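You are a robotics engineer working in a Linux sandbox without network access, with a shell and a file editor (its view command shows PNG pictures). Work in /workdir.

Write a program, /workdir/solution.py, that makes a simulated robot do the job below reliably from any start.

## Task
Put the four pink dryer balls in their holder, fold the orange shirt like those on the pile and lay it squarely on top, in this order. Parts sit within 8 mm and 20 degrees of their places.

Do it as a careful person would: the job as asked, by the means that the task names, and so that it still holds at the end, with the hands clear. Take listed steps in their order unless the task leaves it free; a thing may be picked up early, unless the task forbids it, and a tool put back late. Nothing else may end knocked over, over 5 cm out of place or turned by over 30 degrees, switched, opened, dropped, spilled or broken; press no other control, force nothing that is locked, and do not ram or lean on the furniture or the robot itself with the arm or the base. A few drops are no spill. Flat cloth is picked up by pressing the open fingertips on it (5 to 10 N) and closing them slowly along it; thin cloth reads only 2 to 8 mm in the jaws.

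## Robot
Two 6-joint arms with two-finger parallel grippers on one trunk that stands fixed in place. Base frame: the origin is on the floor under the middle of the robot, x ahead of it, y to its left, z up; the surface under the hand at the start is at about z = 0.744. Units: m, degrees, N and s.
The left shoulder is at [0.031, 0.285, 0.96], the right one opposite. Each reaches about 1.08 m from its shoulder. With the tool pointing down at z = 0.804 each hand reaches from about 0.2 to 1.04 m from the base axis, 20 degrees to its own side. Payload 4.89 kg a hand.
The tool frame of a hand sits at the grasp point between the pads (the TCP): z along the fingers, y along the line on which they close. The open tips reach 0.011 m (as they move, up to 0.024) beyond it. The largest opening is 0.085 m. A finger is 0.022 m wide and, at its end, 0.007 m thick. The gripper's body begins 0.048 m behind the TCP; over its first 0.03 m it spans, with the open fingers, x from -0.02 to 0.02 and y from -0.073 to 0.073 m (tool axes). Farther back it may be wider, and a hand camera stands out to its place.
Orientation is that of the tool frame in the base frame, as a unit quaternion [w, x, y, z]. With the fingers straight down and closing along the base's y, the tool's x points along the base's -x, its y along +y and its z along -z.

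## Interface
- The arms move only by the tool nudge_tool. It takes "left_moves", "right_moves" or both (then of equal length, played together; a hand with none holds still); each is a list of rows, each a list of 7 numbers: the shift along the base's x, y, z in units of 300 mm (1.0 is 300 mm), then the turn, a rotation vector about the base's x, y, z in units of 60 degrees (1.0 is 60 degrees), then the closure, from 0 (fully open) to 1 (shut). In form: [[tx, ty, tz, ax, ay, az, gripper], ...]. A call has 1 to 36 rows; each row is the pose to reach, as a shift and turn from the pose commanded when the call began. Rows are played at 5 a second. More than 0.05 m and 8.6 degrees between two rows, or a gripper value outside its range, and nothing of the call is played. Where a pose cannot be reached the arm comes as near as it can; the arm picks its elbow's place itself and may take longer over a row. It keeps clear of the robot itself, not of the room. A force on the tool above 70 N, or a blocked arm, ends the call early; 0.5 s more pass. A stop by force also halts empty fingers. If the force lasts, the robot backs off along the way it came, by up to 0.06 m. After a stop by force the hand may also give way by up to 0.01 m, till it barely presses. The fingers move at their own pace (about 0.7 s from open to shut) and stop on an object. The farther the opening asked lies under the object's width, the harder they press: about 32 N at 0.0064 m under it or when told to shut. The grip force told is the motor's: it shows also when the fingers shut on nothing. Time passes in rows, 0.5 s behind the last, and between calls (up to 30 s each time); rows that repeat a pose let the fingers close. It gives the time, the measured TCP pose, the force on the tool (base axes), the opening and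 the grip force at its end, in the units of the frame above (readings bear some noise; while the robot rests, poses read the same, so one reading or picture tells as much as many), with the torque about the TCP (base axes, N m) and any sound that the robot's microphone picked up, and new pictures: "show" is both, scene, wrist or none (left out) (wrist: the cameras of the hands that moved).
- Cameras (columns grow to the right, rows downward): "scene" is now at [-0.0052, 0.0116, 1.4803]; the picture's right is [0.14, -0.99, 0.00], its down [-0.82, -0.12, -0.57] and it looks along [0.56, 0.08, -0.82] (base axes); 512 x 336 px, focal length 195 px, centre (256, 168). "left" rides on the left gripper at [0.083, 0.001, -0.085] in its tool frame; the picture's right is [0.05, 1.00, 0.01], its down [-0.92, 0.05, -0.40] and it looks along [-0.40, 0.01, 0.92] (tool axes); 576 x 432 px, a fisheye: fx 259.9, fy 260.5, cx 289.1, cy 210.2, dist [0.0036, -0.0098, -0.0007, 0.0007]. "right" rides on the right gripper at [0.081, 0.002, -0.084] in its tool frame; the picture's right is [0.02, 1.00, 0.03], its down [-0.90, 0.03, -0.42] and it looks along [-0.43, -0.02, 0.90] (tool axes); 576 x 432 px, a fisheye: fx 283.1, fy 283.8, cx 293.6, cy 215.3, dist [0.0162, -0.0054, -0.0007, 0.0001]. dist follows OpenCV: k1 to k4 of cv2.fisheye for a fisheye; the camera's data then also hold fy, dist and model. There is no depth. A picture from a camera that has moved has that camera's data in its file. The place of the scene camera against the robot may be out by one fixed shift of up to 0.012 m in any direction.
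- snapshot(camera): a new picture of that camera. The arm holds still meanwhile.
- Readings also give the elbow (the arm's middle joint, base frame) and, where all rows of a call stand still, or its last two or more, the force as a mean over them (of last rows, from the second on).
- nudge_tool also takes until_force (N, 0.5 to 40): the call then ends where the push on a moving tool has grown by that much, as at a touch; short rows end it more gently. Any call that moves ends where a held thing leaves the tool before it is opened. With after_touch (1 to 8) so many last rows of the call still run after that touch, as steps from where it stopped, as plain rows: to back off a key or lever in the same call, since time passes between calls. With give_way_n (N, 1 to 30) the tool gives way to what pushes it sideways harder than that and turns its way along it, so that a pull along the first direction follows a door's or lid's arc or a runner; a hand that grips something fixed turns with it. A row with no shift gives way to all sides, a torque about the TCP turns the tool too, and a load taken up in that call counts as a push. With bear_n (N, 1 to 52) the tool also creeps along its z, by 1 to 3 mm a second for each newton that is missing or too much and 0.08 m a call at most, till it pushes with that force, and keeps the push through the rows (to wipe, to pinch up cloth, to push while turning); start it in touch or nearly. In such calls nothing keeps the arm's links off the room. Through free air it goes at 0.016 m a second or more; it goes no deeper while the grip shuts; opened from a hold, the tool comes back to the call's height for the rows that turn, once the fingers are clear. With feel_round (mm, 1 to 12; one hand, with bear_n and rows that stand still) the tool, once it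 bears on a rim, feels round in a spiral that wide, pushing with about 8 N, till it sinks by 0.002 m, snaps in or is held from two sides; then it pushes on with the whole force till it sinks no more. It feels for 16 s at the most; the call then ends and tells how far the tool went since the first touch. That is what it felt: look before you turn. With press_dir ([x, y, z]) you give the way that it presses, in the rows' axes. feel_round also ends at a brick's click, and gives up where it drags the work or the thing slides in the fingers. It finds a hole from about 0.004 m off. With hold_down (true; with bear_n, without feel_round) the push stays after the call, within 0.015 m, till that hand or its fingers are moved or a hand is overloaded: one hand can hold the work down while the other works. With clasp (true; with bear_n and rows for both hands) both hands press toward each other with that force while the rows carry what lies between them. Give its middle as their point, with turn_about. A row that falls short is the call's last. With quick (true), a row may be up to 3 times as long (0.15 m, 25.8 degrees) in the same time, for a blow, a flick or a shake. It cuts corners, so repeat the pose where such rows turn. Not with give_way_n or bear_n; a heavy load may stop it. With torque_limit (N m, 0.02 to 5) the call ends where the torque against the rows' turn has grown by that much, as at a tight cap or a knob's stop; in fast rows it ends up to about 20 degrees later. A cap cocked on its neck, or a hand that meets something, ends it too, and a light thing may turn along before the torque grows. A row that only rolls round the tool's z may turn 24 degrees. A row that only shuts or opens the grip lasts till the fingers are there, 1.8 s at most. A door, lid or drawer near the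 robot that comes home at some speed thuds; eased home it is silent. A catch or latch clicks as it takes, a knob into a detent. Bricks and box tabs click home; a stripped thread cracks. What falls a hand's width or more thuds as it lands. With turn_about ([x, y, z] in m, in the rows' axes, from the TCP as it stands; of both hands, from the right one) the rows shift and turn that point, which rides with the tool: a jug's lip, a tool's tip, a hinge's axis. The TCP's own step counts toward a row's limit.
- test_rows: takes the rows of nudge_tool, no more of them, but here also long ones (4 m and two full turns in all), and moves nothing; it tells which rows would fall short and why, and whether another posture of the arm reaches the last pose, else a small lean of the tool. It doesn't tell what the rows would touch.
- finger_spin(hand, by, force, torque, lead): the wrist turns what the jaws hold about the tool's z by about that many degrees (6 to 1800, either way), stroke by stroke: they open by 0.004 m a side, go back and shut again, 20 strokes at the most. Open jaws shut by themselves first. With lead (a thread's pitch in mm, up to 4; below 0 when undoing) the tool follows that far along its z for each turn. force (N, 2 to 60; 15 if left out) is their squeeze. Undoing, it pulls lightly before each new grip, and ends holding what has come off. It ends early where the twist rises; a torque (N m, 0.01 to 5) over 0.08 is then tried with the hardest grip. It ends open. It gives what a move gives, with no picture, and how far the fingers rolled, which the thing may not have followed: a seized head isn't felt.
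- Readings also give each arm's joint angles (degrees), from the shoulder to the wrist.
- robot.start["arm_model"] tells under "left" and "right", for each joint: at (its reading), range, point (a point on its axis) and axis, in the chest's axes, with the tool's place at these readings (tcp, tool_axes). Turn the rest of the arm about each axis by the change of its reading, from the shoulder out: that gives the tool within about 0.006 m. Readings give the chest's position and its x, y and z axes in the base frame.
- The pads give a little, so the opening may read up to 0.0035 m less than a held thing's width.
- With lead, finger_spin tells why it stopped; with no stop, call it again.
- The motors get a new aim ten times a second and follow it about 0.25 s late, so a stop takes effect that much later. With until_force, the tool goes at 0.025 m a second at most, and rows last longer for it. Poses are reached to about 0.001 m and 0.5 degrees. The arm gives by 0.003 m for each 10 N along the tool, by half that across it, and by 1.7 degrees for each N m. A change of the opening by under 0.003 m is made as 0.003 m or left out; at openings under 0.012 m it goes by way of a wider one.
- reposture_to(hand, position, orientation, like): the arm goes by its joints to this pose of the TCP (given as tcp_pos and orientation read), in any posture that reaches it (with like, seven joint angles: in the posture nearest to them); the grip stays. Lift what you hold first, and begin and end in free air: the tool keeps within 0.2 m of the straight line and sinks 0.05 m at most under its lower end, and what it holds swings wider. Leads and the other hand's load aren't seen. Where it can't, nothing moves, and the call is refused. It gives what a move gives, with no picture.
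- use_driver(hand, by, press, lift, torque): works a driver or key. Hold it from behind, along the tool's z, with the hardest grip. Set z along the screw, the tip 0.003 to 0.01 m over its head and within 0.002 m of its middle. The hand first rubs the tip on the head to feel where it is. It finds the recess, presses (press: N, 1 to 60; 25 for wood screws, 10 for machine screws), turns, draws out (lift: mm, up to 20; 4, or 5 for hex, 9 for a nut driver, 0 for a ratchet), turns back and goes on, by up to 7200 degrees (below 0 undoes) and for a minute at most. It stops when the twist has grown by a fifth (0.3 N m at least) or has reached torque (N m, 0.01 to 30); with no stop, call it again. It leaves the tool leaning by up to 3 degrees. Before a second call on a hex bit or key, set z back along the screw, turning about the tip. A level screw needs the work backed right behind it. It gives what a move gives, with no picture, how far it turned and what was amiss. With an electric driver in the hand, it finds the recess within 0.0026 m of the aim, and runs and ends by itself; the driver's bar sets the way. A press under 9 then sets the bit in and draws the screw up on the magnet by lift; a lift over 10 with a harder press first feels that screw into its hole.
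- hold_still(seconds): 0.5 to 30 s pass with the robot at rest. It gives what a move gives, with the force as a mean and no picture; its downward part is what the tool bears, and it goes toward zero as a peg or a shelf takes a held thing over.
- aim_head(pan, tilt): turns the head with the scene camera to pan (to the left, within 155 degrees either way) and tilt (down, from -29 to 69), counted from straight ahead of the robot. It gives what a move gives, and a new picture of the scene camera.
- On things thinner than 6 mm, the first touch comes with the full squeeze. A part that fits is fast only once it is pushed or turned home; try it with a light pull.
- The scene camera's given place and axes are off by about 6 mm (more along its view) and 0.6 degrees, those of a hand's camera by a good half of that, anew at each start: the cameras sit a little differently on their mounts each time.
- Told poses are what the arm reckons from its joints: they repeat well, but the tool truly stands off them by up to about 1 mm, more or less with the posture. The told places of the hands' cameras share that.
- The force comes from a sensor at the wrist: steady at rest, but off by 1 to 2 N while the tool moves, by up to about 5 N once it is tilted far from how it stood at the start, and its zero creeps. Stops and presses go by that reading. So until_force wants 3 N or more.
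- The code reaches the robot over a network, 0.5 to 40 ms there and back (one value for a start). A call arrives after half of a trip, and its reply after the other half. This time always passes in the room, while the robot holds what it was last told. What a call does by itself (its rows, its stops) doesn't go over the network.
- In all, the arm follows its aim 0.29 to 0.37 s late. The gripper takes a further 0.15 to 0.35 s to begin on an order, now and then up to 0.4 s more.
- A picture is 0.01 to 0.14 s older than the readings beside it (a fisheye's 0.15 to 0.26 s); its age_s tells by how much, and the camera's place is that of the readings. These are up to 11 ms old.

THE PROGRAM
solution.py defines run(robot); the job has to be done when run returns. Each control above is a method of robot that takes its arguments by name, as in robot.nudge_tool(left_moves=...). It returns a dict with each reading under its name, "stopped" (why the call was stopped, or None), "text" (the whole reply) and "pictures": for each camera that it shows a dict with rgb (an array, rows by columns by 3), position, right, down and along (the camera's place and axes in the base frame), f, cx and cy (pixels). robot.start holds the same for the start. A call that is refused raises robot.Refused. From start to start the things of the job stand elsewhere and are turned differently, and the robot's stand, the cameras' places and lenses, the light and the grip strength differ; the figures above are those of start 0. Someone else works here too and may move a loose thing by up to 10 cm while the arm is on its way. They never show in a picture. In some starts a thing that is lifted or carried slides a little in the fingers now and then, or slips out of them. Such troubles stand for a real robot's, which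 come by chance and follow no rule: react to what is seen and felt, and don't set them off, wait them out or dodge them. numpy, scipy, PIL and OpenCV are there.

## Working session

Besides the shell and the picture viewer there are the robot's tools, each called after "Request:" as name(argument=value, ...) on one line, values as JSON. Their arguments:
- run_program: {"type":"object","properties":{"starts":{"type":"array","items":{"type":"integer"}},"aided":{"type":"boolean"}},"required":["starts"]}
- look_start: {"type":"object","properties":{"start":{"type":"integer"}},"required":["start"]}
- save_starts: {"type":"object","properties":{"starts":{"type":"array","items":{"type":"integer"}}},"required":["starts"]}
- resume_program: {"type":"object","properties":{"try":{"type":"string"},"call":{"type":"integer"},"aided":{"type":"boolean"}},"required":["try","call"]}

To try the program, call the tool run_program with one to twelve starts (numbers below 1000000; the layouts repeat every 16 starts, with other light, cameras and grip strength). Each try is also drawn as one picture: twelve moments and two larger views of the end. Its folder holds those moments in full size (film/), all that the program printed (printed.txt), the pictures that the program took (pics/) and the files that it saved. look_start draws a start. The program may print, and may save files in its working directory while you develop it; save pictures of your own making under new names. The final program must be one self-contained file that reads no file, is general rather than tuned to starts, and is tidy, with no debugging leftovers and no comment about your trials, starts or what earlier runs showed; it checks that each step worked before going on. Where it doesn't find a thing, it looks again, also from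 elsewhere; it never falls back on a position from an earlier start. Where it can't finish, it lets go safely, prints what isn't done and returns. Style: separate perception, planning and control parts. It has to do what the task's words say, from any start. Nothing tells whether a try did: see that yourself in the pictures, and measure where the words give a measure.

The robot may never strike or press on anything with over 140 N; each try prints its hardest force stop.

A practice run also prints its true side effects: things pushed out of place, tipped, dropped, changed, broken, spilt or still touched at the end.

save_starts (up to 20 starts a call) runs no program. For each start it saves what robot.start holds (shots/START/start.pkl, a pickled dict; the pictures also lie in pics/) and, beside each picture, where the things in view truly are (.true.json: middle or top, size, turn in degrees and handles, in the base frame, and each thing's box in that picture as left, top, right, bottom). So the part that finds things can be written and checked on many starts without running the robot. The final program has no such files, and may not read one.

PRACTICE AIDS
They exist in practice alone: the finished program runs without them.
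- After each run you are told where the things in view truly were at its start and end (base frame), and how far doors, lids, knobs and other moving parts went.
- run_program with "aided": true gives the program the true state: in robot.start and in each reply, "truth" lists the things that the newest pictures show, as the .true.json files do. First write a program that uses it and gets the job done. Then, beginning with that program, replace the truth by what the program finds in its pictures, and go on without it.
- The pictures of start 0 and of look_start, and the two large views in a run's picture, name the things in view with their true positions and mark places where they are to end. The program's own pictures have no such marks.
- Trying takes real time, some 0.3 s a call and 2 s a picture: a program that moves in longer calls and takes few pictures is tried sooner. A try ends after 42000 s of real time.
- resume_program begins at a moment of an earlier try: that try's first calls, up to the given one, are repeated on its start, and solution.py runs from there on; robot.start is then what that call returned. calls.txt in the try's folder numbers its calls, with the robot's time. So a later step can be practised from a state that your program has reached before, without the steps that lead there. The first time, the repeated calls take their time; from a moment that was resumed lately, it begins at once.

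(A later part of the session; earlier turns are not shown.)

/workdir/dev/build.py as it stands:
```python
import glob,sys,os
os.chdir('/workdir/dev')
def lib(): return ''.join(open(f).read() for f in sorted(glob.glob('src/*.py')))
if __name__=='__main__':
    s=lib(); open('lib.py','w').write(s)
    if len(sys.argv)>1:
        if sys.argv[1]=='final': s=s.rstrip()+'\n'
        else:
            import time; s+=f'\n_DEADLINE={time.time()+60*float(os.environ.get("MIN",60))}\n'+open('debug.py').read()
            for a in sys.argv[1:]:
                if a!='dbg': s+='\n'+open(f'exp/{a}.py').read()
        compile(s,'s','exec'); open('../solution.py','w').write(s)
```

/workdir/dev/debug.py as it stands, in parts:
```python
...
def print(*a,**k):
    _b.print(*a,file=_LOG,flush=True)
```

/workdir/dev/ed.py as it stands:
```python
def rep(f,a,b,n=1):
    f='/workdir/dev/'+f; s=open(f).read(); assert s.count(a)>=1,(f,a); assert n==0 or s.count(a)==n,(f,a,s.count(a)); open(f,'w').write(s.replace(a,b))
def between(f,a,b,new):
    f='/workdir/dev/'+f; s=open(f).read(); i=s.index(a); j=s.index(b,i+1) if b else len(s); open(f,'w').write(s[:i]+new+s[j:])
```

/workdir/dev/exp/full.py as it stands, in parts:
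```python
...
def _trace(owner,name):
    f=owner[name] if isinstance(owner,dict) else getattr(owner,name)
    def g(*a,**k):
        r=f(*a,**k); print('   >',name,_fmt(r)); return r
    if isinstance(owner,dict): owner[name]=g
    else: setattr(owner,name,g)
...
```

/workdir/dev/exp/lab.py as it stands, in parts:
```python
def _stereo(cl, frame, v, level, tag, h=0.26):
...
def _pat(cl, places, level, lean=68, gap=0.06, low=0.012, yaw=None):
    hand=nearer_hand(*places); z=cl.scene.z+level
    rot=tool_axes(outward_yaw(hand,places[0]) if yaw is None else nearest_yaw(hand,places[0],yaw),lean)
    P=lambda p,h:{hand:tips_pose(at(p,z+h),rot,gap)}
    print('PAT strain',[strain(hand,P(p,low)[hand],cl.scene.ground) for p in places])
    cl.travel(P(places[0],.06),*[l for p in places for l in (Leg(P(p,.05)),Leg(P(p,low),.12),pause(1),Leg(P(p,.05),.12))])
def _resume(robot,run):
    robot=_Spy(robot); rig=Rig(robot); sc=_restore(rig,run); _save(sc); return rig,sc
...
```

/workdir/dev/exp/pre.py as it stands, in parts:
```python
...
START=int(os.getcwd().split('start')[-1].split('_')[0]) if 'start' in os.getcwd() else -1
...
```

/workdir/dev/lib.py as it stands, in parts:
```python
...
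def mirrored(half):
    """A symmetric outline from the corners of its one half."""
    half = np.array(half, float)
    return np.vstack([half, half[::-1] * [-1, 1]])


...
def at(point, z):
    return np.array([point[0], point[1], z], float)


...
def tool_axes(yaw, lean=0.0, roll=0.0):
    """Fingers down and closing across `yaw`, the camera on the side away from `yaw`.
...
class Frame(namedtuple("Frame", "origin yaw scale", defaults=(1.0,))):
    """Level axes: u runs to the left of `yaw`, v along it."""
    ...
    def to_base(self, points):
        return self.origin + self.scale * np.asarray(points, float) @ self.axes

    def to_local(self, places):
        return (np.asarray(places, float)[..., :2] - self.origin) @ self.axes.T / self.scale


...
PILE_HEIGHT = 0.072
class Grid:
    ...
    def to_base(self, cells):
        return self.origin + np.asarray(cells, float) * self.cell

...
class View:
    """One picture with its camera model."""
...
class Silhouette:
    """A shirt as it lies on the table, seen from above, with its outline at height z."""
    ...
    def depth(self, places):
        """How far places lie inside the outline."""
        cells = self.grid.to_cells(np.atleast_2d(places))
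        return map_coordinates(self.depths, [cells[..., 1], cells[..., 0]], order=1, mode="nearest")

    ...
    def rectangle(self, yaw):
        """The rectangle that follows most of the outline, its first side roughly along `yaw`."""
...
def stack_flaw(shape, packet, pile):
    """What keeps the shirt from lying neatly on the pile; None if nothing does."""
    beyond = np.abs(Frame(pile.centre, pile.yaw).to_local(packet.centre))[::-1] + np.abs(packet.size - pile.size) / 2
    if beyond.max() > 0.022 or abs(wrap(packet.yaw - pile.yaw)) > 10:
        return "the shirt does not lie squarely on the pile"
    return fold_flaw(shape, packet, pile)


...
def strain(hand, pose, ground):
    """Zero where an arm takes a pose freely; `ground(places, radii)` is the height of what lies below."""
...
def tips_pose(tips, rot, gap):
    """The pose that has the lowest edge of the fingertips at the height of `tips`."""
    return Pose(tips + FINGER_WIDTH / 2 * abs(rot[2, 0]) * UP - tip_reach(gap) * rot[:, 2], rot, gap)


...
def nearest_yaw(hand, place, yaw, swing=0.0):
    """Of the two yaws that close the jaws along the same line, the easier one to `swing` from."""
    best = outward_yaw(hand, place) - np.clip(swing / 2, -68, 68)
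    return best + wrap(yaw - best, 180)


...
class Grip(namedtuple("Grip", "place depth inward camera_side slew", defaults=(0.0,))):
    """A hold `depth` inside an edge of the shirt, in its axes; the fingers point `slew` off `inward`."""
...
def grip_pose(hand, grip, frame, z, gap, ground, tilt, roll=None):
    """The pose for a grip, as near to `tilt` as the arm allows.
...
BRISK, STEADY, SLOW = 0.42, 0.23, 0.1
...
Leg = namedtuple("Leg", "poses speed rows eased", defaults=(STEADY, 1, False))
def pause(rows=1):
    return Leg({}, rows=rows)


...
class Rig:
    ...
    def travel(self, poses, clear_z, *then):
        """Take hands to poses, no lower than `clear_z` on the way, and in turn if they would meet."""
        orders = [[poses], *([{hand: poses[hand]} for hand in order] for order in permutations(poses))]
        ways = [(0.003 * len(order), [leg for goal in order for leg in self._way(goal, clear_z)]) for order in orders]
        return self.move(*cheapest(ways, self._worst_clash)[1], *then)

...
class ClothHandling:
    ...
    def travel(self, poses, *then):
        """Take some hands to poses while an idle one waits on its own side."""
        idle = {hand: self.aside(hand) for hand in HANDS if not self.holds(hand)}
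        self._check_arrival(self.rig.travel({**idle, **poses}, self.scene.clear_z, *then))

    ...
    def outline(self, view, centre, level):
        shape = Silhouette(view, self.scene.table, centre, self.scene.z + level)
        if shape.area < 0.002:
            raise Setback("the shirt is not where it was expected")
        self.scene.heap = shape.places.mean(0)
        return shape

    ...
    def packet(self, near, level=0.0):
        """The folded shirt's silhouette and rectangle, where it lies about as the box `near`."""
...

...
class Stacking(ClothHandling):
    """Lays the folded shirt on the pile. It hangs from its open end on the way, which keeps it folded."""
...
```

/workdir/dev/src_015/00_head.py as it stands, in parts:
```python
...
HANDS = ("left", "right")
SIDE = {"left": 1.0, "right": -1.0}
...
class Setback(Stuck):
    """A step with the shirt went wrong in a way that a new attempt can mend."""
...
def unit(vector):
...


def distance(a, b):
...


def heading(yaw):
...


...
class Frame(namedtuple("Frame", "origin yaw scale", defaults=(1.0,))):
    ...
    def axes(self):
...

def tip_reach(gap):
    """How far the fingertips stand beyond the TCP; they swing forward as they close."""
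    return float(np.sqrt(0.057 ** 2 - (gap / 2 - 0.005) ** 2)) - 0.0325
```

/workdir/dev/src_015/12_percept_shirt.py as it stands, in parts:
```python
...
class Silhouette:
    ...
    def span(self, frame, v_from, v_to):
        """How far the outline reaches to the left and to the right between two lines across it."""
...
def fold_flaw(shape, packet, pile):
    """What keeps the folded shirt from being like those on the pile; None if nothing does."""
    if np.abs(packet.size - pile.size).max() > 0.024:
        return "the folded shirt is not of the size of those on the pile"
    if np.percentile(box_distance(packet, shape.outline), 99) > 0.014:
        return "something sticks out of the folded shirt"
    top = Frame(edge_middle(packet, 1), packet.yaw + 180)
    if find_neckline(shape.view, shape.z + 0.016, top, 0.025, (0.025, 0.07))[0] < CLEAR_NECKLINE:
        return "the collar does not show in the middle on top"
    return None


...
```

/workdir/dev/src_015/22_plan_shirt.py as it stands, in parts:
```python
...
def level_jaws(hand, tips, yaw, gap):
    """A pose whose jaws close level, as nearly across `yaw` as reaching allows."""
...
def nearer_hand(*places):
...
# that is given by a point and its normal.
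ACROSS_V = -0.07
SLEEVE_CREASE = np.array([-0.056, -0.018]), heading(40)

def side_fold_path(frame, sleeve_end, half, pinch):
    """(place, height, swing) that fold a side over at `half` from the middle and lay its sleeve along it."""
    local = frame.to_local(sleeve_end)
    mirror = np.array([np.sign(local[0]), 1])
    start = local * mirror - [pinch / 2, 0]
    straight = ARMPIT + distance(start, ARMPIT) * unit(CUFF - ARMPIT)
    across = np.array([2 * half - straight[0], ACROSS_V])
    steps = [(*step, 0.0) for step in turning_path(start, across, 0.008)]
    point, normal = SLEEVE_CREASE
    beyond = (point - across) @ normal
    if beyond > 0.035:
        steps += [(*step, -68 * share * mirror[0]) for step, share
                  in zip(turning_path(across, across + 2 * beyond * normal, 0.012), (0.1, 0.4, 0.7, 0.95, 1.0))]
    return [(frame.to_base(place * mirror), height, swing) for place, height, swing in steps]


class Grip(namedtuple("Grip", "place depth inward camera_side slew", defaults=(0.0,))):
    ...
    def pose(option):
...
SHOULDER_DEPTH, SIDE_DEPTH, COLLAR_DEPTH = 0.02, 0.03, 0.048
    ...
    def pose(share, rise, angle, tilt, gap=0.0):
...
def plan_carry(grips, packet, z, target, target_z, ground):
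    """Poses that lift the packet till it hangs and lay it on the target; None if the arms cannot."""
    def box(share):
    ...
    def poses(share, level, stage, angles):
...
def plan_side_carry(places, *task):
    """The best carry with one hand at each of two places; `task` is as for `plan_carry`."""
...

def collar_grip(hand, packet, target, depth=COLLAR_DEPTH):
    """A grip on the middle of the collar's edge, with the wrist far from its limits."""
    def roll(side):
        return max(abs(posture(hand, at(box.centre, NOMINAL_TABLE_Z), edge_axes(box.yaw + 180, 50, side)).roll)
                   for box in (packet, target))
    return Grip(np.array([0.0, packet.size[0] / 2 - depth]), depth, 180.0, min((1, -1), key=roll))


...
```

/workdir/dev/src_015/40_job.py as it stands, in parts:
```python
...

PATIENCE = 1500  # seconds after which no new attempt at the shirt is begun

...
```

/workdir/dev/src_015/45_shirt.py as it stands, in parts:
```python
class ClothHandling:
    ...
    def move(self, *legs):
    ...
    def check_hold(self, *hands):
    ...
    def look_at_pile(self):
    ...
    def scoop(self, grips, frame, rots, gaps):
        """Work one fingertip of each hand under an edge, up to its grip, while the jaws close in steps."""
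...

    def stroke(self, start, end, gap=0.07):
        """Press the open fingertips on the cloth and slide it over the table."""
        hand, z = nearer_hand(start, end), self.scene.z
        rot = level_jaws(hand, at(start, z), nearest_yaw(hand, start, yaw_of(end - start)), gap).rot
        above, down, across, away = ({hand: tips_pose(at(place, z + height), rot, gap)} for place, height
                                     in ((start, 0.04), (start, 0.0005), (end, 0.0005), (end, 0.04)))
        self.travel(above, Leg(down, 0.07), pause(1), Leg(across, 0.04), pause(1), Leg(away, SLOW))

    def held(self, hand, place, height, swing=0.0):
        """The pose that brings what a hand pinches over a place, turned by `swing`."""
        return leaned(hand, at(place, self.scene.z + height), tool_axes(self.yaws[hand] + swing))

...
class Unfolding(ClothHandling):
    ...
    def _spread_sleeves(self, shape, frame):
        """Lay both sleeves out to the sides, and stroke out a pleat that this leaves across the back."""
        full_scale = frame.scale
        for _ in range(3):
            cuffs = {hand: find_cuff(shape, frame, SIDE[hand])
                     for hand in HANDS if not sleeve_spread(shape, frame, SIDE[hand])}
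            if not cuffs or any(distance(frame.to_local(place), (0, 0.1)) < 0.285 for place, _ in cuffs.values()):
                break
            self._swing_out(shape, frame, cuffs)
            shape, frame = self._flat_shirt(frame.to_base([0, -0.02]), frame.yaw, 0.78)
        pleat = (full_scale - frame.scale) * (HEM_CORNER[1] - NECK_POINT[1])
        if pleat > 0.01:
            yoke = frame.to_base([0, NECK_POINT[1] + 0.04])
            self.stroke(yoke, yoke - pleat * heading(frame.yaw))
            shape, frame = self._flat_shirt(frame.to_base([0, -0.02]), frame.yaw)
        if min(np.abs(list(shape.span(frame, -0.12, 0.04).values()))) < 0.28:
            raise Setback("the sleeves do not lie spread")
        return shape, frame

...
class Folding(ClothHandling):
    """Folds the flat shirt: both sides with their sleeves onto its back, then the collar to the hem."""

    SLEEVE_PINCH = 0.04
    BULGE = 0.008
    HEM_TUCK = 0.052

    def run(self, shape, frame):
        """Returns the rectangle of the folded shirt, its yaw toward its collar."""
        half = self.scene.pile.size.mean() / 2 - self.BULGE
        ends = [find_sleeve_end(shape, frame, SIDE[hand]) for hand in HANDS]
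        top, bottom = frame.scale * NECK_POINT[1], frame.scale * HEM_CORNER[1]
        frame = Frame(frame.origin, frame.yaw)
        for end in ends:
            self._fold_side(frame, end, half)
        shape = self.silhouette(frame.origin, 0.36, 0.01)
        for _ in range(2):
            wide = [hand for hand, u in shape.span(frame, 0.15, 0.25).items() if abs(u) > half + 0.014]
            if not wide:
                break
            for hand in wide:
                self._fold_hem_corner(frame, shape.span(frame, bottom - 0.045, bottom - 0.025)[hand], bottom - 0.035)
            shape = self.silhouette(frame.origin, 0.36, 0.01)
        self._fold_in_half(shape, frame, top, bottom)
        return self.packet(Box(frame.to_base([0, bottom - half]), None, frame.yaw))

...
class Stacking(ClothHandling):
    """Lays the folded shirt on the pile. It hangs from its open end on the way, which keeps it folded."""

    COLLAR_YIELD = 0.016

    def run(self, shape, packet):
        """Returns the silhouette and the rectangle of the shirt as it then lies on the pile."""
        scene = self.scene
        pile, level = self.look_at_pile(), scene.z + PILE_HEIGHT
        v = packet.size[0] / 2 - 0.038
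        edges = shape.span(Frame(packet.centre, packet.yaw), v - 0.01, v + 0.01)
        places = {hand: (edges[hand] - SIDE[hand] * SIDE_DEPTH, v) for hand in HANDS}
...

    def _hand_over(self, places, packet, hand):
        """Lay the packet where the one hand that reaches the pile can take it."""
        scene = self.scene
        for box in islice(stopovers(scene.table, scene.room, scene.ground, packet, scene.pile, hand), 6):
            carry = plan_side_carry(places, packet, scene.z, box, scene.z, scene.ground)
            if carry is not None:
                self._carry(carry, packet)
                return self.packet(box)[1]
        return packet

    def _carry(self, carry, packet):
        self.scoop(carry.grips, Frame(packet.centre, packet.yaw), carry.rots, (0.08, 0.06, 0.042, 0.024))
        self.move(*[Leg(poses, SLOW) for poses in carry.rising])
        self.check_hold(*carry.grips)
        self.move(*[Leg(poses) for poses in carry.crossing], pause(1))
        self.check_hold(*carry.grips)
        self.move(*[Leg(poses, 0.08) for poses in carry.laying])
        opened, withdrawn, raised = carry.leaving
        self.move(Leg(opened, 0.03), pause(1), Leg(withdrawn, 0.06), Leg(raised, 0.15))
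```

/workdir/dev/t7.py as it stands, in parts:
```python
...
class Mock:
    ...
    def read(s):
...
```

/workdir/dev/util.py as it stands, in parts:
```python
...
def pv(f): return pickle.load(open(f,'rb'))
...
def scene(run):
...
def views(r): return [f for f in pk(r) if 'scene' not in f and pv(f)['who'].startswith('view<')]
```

```bash
grep -E "STEREO|Error|STOP|FLAW stack|PILES|\] _lab<" /workdir/runs/021_start61/log.txt | sed 's/_lab.* r:/ /' | cut -c1-170; cd /workdir/dev; python3 hm.py 6 019:pile 021 020:pat2
```

```text
[1]  [0.505,-0.449,0.837] F[-0.4,-0.9,1.2] g0.0 
[2]  [0.518,-0.411,0.837] F[-0.3,-0.6,-0.1] g0.0 
[3]  [0.517,-0.411,0.902] F[0.0,0.0,-0.5] g0.0 
[4]  [0.567,-0.532,0.837] F[-0.5,-0.7,2.4] g0.0 
[5]  [0.606,-0.532,0.837] F[-0.6,-0.5,0.1] g0.0 
[6]  [0.607,-0.531,0.902] F[0.1,0.1,-0.2] g0.0 
STEREO corners 15 top 51 mean 16
PILES [[0.499, -0.524, 0.824], [0.517, -0.498, 0.795]] [[-98.0, -66.0], [65.0, -93.0], [83.0, 59.0], [-66.0, 84.0]] [-2. 70.]
[16]  [0.52,-0.502,0.829] F[0.1,-0.7,0.9] g86.4 
[17]  [0.52,-0.502,0.879] F[-0.1,-0.2,-0.2] g85.2 
[18]  [0.492,-0.524,0.829] F[-0.6,0.0,1.0] g85.2 
[19]  [0.492,-0.524,0.879] F[0.1,-0.3,-0.6] g85.2 
[20]  [0.464,-0.545,0.829] F[0.2,-0.3,1.0] g85.2 
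[21]  [0.463,-0.544,0.879] F[-0.6,-0.7,-0.4] g85.2 
STEREO spread 30 top 35 mean 5
PILES [[0.492, -0.527, 0.813], [0.514, -0.5, 0.79]] [[-95.0, -79.0], [69.0, -100.0], [85.0, 54.0], [-70.0, 76.0]] [-4. 66.]
STEREO pat2 41 top 32 mean 5
   FLAW stack_flaw None size (0.168,0.165) pile (0.172,0.168) out 0.009 off (-0.002,-0.013) skew 4.392
PILES [[0.491, -0.527, 0.813], [0.514, -0.5, 0.79]] [[-96.0, -80.0], [69.0, -100.0], [85.0, 54.0], [-70.0, 76.0]] [-4. 66.]
```

View /workdir/pics/m.png

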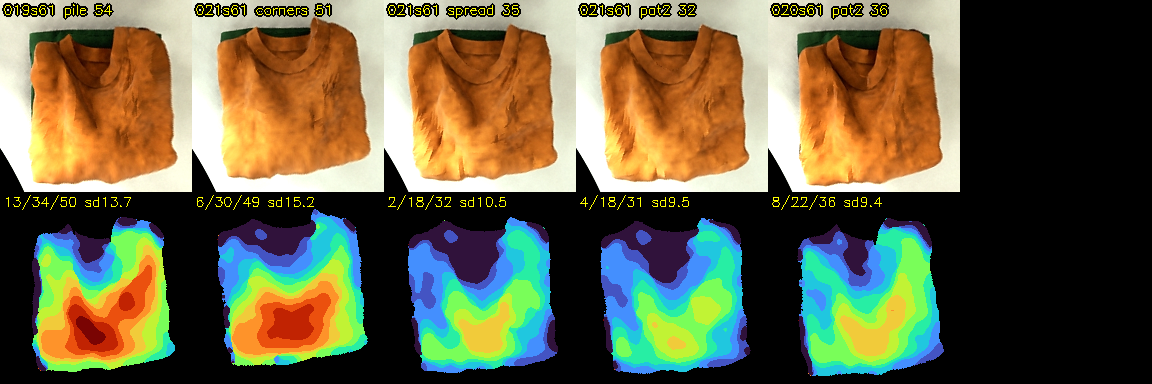

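```bash
cd /workdir/dev; cat > exp/e14.py <<'E'
def _piles(rig,F): 
    t=rig.robot.shirt; print('PILES',[t['centre'] for t in rig.robot.truth if 'shirt' in t['name']][:2],sorted((F.to_local(np.array(t['corners']))*1000).round().tolist(),key=yaw_of),(F.to_local(t['neck'])*1000).round())
def _lab(robot):
    rig,sc=_resume(robot,'019_start61'); self=S=Stacking(rig,sc); F=Frame(sc.pile.centre,sc.pile.yaw); G=Frame(F.to_base([-.007,-.012]),F.yaw)
    hand='right'; rot=tool_axes(nearest_yaw(hand,F.origin,F.yaw)); z=sc.z+.071
    P=lambda u,v,h,g:{hand:tips_pose(at(G.to_base([u,v]),z+h),rot,g)}
    _pat(self,[G.to_base(p) for p in ((.05,-.035),(.02,-.03),(-.02,-.03),(-.05,-.025),(0,-.025))],.071,0,.03,.014,F.yaw+90); _stereo(self,F,0,.071,'pat1'); _piles(rig,F)
    for sd in (-1,1):
        S.travel(P(sd*.05,.025,.06,0),Leg(P(sd*.05,.025,.006,0),.08),pause(1),Leg(P(sd*.07,.062,.003,0),.05),pause(1),Leg(P(sd*.07,.062,.06,0),.1))
    _stereo(self,F,0,.071,'corners'); _piles(rig,F)
    _pat(self,[G.to_base(p) for p in ((.025,-.025),(-.025,-.025),(0,-.025))],.071,0,.03,.02,F.yaw+90); _stereo(self,F,0,.071,'pat2'); _piles(rig,F)
    for v in (-.005,-.03,-.055):
        g=Grip(np.array([.045,v]),0,90,1); L=lambda h:{hand:grip_pose(hand,g,G,z+h,0.0,sc.ground,54)}
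        print('STRAIN',strain(hand,L(.016)[hand],sc.ground),L(.016)[hand].rot[2].round(2))
        if strain(hand,L(.016)[hand],sc.ground)>0: continue
        S.travel(L(.06),Leg(L(.016),.08),pause(2),Leg(L(.06),.1))
    _stereo(self,F,0,.071,'bar')
    stack_flaw(*S.packet(sc.pile,PILE_HEIGHT),sc.pile); _piles(rig,F)
E
MIN=90 python3 build.py pre full lab e14
```

```text
(no output)
```

Request:
resume_program(try="019_start61", call=203, aided=true)

```text
start 61: the program ran to its end; ended at 458 s after 45 calls; force stops 0; side effects: none; picture: runs/022_start61/film.png
truly, at the start (base frame, m): ball holder middle [0.892, -0.342, 0.751], turned 47.0 degrees; dryer ball middle [0.728, -0.075, 0.763], turned -41.0 degrees; dryer ball middle [0.537, -0.139, 0.763], turned 103.0 degrees; dryer ball middle [0.688, -0.281, 0.763], turned 92.0 degrees; dryer ball middle [0.586, -0.248, 0.763], turned 154.0 degrees; orange toddler shirt middle [0.663, 0.139, 0.761], its own corners (two of the hem, then the upper outer ends) [[0.579, 0.111, 0.74], [0.573, 0.185, 0.741], [0.666, 0.226, 0.74], [0.725, 0.114, 0.739]], the middle of its top edge [0.713, 0.211, 0.754], 20% lying open; folded toddler shirt middle [0.515, -0.499, 0.798]; folded toddler shirt middle [0.512, -0.494, 0.773]; folded toddler shirt middle [0.511, -0.502, 0.75]
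truly, at the end (base frame, m): ball holder middle [0.892, -0.342, 0.751], turned 47.0 degrees; dryer ball middle [0.889, -0.296, 0.768], turned -60.0 degrees; dryer ball middle [0.851, -0.342, 0.767], turned 83.0 degrees; dryer ball middle [0.932, -0.337, 0.767], turned 91.0 degrees; dryer ball middle [0.891, -0.379, 0.767], turned 149.0 degrees; orange toddler shirt middle [0.501, -0.53, 0.818], its own corners (two of the hem, then the upper outer ends) [[0.505, -0.495, 0.809], [0.526, -0.558, 0.814], [0.552, -0.54, 0.812], [0.504, -0.459, 0.816]], the middle of its top edge [0.576, -0.465, 0.811], 21% lying open; folded toddler shirt middle [0.517, -0.5, 0.793]; folded toddler shirt middle [0.513, -0.494, 0.771]; folded toddler shirt middle [0.511, -0.502, 0.749]
```

```bash
grep -E "STEREO|Error|STOP|FLAW stack|PILES|STRAIN" /workdir/runs/022_start61/log.txt | cut -c1-170; cd /workdir/dev; python3 hm.py 6 019:pile 022
```

```text
STEREO pat1 10 top 42 mean 14
PILES [[0.492, -0.529, 0.822], [0.515, -0.5, 0.796]] [[-97.0, -77.0], [68.0, -100.0], [71.0, 54.0], [-67.0, 78.0]] [-5. 56.]
STEREO corners 21 top 42 mean 11
PILES [[0.502, -0.529, 0.819], [0.517, -0.5, 0.793]] [[-104.0, -65.0], [58.0, -97.0], [74.0, 61.0], [-69.0, 84.0]] [-10.  71.]
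STEREO pat2 31 top 40 mean 11
PILES [[0.501, -0.529, 0.819], [0.517, -0.5, 0.793]] [[-104.0, -66.0], [58.0, -97.0], [74.0, 61.0], [-69.0, 84.0]] [-10.  71.]
STRAIN 0.0 [ 0.    0.81 -0.59]
STRAIN 0.0 [ 0.    0.81 -0.59]
STRAIN 0.0 [ 0.    0.81 -0.59]
STEREO bar 43 top 39 mean 10
   FLAW stack_flaw None size (0.170,0.164) pile (0.172,0.168) out 0.010 off (-0.011,-0.007) skew 7.098
PILES [[0.501, -0.53, 0.818], [0.517, -0.5, 0.793]] [[-104.0, -67.0], [58.0, -99.0], [73.0, 61.0], [-69.0, 83.0]] [-10.  71.]
```

View /workdir/pics/m.png

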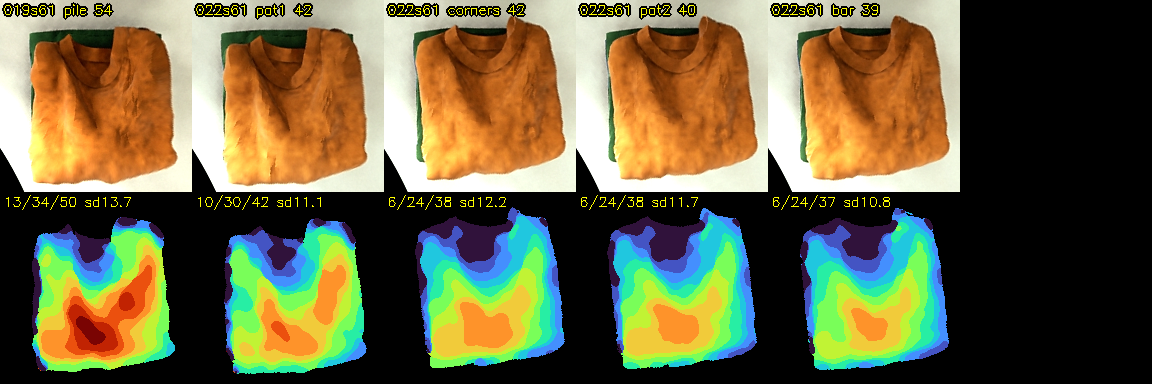

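```bash
cd /workdir/dev; python3 - <<'E'
from util import *; from lib import *
import os
for r in sorted(glob.glob('/workdir/runs/015_*'))+glob.glob('/workdir/runs/019_*')+sorted(glob.glob('/workdir/runs/02[12]_*')):
    r=os.path.basename(r); sc=scene(r); d=[pv(f) for f in views(r) if 'packet' in pv(f)['who']][-1]; F=Frame(sc.pile.centre,sc.pile.yaw); v=View(d['pic'])
    sh=Silhouette(v,sc.table,F.origin,sc.z+PILE_HEIGHT+.014); b=sh.rectangle(F.yaw); mr=cv2.minAreaRect(sh.outline.astype(np.float32))[1]
    print(r,(-1000*sh.depth(F.to_base(mirrored([(.5,-.5),(.5,.5)])*sc.pile.size[::-1]))).round(),'fill %.2f'%(sh.area/np.prod(np.add(mr,.002))),np.round(mr,3),'cam',F.to_local(v.pos).round(2))
E
cat ed.py; grep -n "PILE_HEIGHT =" src/*.py; cat t7.py
```

```text
015_start48 [ 7. 14. 11. 11.] fill 0.88 [0.179 0.169] cam [-0.   -0.02]
015_start49 [10. 30. 21.  3.] fill 0.87 [0.177 0.168] cam [-0.   -0.02]
015_start51 [ 8.  7.  8. 15.] fill 0.90 [0.174 0.174] cam [-0.02 -0.  ]
015_start52 [13. 13.  8. -5.] fill 0.86 [0.187 0.184] cam [-0.01 -0.01]
015_start54 [ 8. 12. -3.  2.] fill 0.90 [0.176 0.177] cam [ 0.   -0.01]
015_start55 [ 7. 19. 13. -7.] fill 0.88 [0.18  0.181] cam [-0.01 -0.01]
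015_start56 [ 1. 25. 17. -1.] fill 0.84 [0.186 0.188] cam [ 0.01 -0.01]
015_start58 [-2.  8.  9. -0.] fill 0.89 [0.178 0.199] cam [ 0.02 -0.01]
015_start60 [10. 26. 11. 18.] fill 0.86 [0.17  0.171] cam [0.02 0.  ]
015_start61 [ 5. 34. 15. -8.] fill 0.87 [0.182 0.189] cam [ 0.01 -0.  ]
015_start63 [-7. 15. 15. -0.] fill 0.90 [0.181 0.185] cam [-0.02 -0.01]
015_start65 [ 9. 41. 37.  9.] fill 0.84 [0.165 0.169] cam [ 0.01 -0.01]
019_start61 [12. 30. 19.  2.] fill 0.86 [0.181 0.172] cam [ 0.01 -0.  ]
021_start61 [ 8. 26. 18.  4.] fill 0.86 [0.182 0.17 ] cam [ 0.01 -0.  ]
022_start61 [20. 25. 12.  8.] fill 0.87 [0.183 0.168] cam [ 0.01 -0.  ]
def rep(f,a,b,n=1):
    f='/workdir/dev/'+f; s=open(f).read(); assert s.count(a)>=1,(f,a); assert n==0 or s.count(a)==n,(f,a,s.count(a)); open(f,'w').write(s.replace(a,b))
def between(f,a,b,new):
    f='/workdir/dev/'+f; s=open(f).read(); i=s.index(a); j=s.index(b,i+1) if b else len(s); open(f,'w').write(s[:i]+new+s[j:])
src/10_percept.py:14:PILE_HEIGHT = 0.072
"kinematic dry run over the layouts, with the pictures of one good try moved along"
import sys,time,os; from util import *; import lib; from lib import *; from lay import layouts
from scipy.spatial.transform import Rotation as R
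A='012_start29'; ref=scene(A); fs=[f for f in pk(A) if int(os.path.basename(f)[1:4])>73]
def rec(key,i=0): return pv([f for f in fs if key in pv(f)['who']][i])['pic']
PIC={k:rec(*k) for k in [('_find_shirt',0),('_grab_heap',0),('_take_lowest',0),('_take_lowest',1),('silhouette<_lay_by_cuffs',0),('_flat',0),('_flat',1),('view<run',0),('silhouette<run',0),('silhouette<run',1),('packet',0)]}
def frames(sc):
    t=plan_trail(sc.table,sc.room,'left'); return dict(trail=Frame(t.start,yaw_of(t.end-t.start)),cuff=plan_cuff_frame(sc.table,sc.room),fold=plan_fold_frame(sc.table,sc.room))
RF=frames(ref); v=View(PIC['_find_shirt',0]); RF['heap']=Frame(Silhouette(v,ref.table,v.pos[:2],ref.z).places.mean(0),0)
v=View(PIC['packet',0]); b=Silhouette(v,ref.table,v.pos[:2],ref.z+.014).rectangle(RF['fold'].yaw); RF['box']=Frame(b.centre,b.yaw)
def moved(key,name,dz=0):
    p=dict(PIC[key]); a,b=RF[name],NF[name]; T=turn(UP,b.yaw-a.yaw)
    p['position']=T@(np.array(p['position'])-at(a.origin,ref.z))+at(b.origin,sc.z+dz)
    for k in('right','down','along'): p[k]=T@p[k]
    return p
def who():
    fr=sys._getframe(2); w=[]
    while fr: w.append(fr.f_code.co_name); fr=fr.f_back
    return [x for x in w if x not in('_play','move','travel','look','<listcomp>')]
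class Mock:
    def __init__(s): s.p={h:[np.array([.45,.5*SIDE[h],1.1]),tool_axes(0),.085] for h in HANDS}; s.t=0; s.start=s.read(); s.n={}
    def read(s):
        d={'t':s.t,'stopped':None,'text':'','pictures':{}}
        for h,(p,r,g) in s.p.items():
            q=R.from_matrix(r).as_quat(); d[h+'_tcp_pos']=list(p); d[h+'_orientation']=[q[3],*q[:3]]; d[h+'_finger_gap']=max(g,0.004)
        return d
    def nudge_tool(s,**k):
        p0={h:list(v) for h,v in s.p.items()}; hs=[h for h in HANDS if h+'_moves' in k]; n=len(k[hs[0]+'_moves']); worst={}
        for i in range(n):
            for h in hs:
                row=k[h+'_moves'][i]; s.p[h]=[p0[h][0]+0.3*np.array(row[:3]),R.from_rotvec(60*np.array(row[3:6]),degrees=True).as_matrix()@p0[h][1],(1-row[6])*.085]
                e=strain(h,Pose(*s.p[h]),sc.ground)
                if e>max(.012,worst.get(h,(0,))[0]): worst[h]=(round(float(e),3),i,n,s.p[h][0].round(2).tolist(),np.round(posture(h,*s.p[h][:2])[:4],2).tolist())
            e=clash(*(arm_spheres(h,Pose(*s.p[h])) for h in HANDS))
            if e>max(.01,worst.get('X',(0,))[0]): worst['X']=(round(float(e),3),i,n)
        if worst: print('    ','<'.join(who()[:2]),worst)
        s.t+=n*.2+.5; return s.read()
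    def count(s,k): s.n[k]=s.n.get(k,-1)+1; return s.n[k]
    def snapshot(s,camera):
        w=who(); NF['heap']=Frame(sc.heap,0)
        if '_find_shirt' in w: p=moved(('_find_shirt',0),'heap')
        elif '_grab_heap' in w: p=moved(('_grab_heap',0),'heap')
        elif '_take_lowest_point' in w: p=moved(('_take_lowest',min(s.count('low'),1)),'trail')
        elif '_flat_shirt' in w: p=moved(('_flat',int('_spread_sleeves' in w)),'fold')
        elif 'silhouette' in w: p=moved(('silhouette<_lay_by_cuffs',0),'cuff') if '_lay_by_cuffs' in w else moved(('silhouette<run',min(s.count('st'),1)),'fold')
        elif 'packet' in w: p=moved(('packet',0),'box',NF['dz'])
        else: p=moved(('view<run',0),'fold')
        return {'pictures':{camera:p}}
    def aim_head(s,**k): d=s.read(); d['pictures']={'scene':PIC['_find_shirt',0]}; return d
_pk=ClothHandling.packet
def packet(self,near,level=0.): NF['box']=Frame(near.centre,near.yaw); NF['dz']=level; return _pk(self,near,level)
ClothHandling.packet=packet
lib.find_top_shirt=lambda *a:sc.pile; lib.hanging_length=lambda *a:.45 if m.count('hang')==0 else .7
lib.fold_flaw=lib.stack_flaw=lambda *a:None; lib.shows_front=lambda *a:m.count('fr')==0; lib.sleeve_turned_under=lambda *a:m.count('un')<2; lib.PATIENCE=1
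for s,sc in layouts().items():
    if sys.argv[1:] and str(s) not in sys.argv[1:]: continue
    sc.pile=sc.pile._replace(yaw=sc.pile.yaw+3.5); sc.heap=np.array([t for t in truth(s) if 'orange' in t['name']][0]['centre'][:2])
    NF=frames(sc); m=Mock(); rig=sc.rig=Rig(m); t0=time.time(); print(s)
    try: fold_and_stack(rig,sc)
    except Stuck as e: print('   STUCK',e)
```

```bash
cd /workdir/dev; python3 - <<'E'
from ed import *
between('src/45_shirt.py','    def stroke(self','    def held(self','''    def press(self, strokes, yaw, gap, level):
        """Bring the fingertips down to a level at the start of each stroke and draw them to its end."""
        hand, z = nearer_hand(*strokes[0]), self.scene.z + level
        rot = level_jaws(hand, at(strokes[0][0], z), nearest_yaw(hand, strokes[0][0], yaw), gap).rot
        legs = []
        for start, end in strokes:
            above, down, across, away = ({hand: tips_pose(at(place, z + height), rot, gap)} for place, height
                                         in ((start, 0.048), (start, 0.0), (end, 0.0), (end, 0.048)))
            legs += [Leg(above), Leg(down, 0.08), pause(1), Leg(across, 0.04, eased=True), Leg(away, 0.12)]
        self.travel(legs[0].poses, *legs[1:])

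''')
rep('src/45_shirt.py',"self.stroke(yoke, yoke - pleat * heading(frame.yaw))","self.press([(yoke, yoke - pleat * heading(frame.yaw))], frame.yaw, 0.07, 0.0005)")
rep('src/45_shirt.py',"bottom - 0.025\n        edges","bottom - 0.03\n        edges")
rep('src/45_shirt.py',"BULGE = 0.008","BULGE = 0.011")
between('src/45_shirt.py','    COLLAR_YIELD =','    def _hand_over','''    SIDE_YIELD, COLLAR_YIELD = 0.005, 0.016

    def run(self, shape, packet):
        """Returns the silhouette and the rectangle of the shirt as it then lies on the pile."""
        scene = self.scene
        pile, level = self.look_at_pile(), scene.z + PILE_HEIGHT
        v = packet.size[0] / 2 - 0.04
        edges = shape.span(Frame(packet.centre, packet.yaw), v - 0.01, v + 0.01)
        places = {hand: (edges[hand] - SIDE[hand] * SIDE_DEPTH, v) for hand in HANDS}
        carry = plan_side_carry(places, packet, scene.z, advanced(pile, self.SIDE_YIELD), level, scene.ground)
        if carry is None:
            hand = nearer_hand(pile.centre)
            packet = self._hand_over(places, packet, hand)
            carry = plan_carry({hand: collar_grip(hand, packet, pile)}, packet, scene.z,
                               advanced(pile, self.COLLAR_YIELD), level, scene.ground)
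        if carry is None:
            raise Setback("the arms find no way to the pile")
        self._carry(carry, packet)
        self._pat_flat(self._smooth_corners(pile))
        return self.packet(pile, PILE_HEIGHT)

''')
between('src/45_shirt.py','    def _carry(self',None,'''    def _carry(self, carry, packet):
        self.scoop(carry.grips, Frame(packet.centre, packet.yaw), carry.rots, (0.08, 0.06, 0.042, 0.024))
        self.move(*[Leg(poses, SLOW) for poses in carry.rising])
        slack = self._pull_taut(carry.rising[-1]) if len(carry.grips) > 1 else 0.0
        self.check_hold(*carry.grips)
        crossing, laying, (opened, withdrawn, raised) = ([parted(poses, slack) for poses in steps]
                                                         for steps in (carry.crossing, carry.laying, carry.leaving))
        self.move(*[Leg(poses) for poses in crossing], pause(1))
        self.check_hold(*carry.grips)
        self.move(*[Leg(poses, 0.08) for poses in laying])
        self.move(Leg(opened, 0.03), pause(1), Leg(withdrawn, 0.06), Leg(raised, 0.15))

    def _pull_taut(self, poses):
        """Move both hands apart till the cloth between them draws. Returns the slack that each took up."""
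        self.rig.move(Leg(parted(poses, 0.011), 0.006), until_force=3)
        return np.mean([distance(self.rig.aim[hand].pos, pose.pos) for hand, pose in poses.items()]) - 0.003

    def _smooth_corners(self, pile):
        """Stroke the shoulders out over the corners of the pile. Returns the shirt's rectangle."""
        shape, packet = self.packet(pile, PILE_HEIGHT)
        for _ in range(4):
            stroke = plan_corner_stroke(shape, packet, pile)
            if stroke is None:
                break
            self.press([stroke], pile.yaw, 0.0, PILE_HEIGHT + 0.003)
            shape, packet = self.packet(pile, PILE_HEIGHT)
        return packet

    def _pat_flat(self, packet):
        places = Frame(packet.centre, packet.yaw).to_base(PATS)
        self.press(list(zip(places, places)), packet.yaw + 90, 0.03, PILE_HEIGHT + 0.013)


''')
rep('src/22_plan_shirt.py',"ACROSS_V = -0.07\nSLEEVE_CREASE = np.array([-0.056, -0.018]), heading(40)","ACROSS_V = -0.045\nSLEEVE_CREASE = np.array([-0.053, -0.009]), heading(37)\nSLEEVE_TURN = 68")
rep('src/22_plan_shirt.py',"-68 * share","-SLEEVE_TURN * share")
rep('src/22_plan_shirt.py',"def collar_grip(",'''def parted(poses, by):
    """Poses with each hand's fingertips moved so far from the middle between them."""
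    tips = {hand: (pose.pos + tip_reach(pose.gap) * pose.rot[:, 2])[:2] for hand, pose in poses.items()}
    middle = np.mean(list(tips.values()), axis=0)
    return {hand: pose._replace(pos=pose.pos + by * at(unit(tips[hand] - middle), 0)) for hand, pose in poses.items()}


def collar_grip(''')
s=open('src/22_plan_shirt.py').read().rstrip()+'''


# Where a packet is thickest, in its own axes.
PATS = np.vstack([mirrored([(0.045, 0.015), (0.05, -0.035), (0.018, -0.03)]), [(0.0, -0.025)]])


def plan_corner_stroke(shape, packet, pile):
    """A stroke over a shoulder toward the corner of the pile that it leaves bare; None if both are covered."""
    corners = Frame(pile.centre, pile.yaw).to_base(mirrored([pile.size[::-1] / 2]))
    shoulders = Frame(packet.centre, packet.yaw).to_base(mirrored([(0.048, 0.03)]))
    bare = -shape.depth(corners)
    if bare.max() < 0.02:
        return None
    start, corner = shoulders[bare.argmax()], corners[bare.argmax()]
    return start, start + min(bare.max() + 0.008, 0.042) * unit(corner - start)


'''
open('src/22_plan_shirt.py','w').write(s)
rep('src/00_head.py',"def tip_reach(",'''def advanced(box, by):
    return box._replace(centre=box.centre + by * heading(box.yaw))


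def tip_reach(''')
rep('src/12_percept_shirt.py',"pile.size).max() > 0.024","pile.size).max() > 0.025")
rep('src/40_job.py',"PATIENCE = 1500","PATIENCE = 1200")
E
cat > exp/b23.py <<'E'
_STRICT=False
if START in (70,72,76,81): ACROSS_V=-0.025; SLEEVE_CREASE=np.array([-0.05,0.0]),heading(34); Folding.BULGE=0.014
if START in (68,74,77,97): SLEEVE_TURN=30; SIDE_DEPTH=0.036
def _around(name,tag,before):
    f=getattr(Stacking,name)
    def g(self,*a):
        F=Frame(self.scene.pile.centre,self.scene.pile.yaw)
        if before: _stereo(self,F,0,.071,tag)
        r=f(self,*a)
        if not before: _stereo(self,F,0,.071,tag)
        return r
    setattr(Stacking,name,g)
_around('_smooth_corners','laid',True); _around('_pat_flat','end',False)
_trace(Stacking,'_pull_taut'); _trace(globals(),'plan_corner_stroke')
E
python3 build.py; timeout 560 python3 t7.py 0 1 6 12 2>&1 | cut -c1-170
```

```text
0
     view<packet {'left': (0.014, 0, 16, [0.88, 0.16, 0.89], [0.82, 54.29, -40.62, -140.55])}
1
6
12
```

```bash
cd /workdir/dev; MIN=130 python3 build.py pre lab full b23; rm -rf src_023; cp -r src src_023
```

```text
(no output)
```

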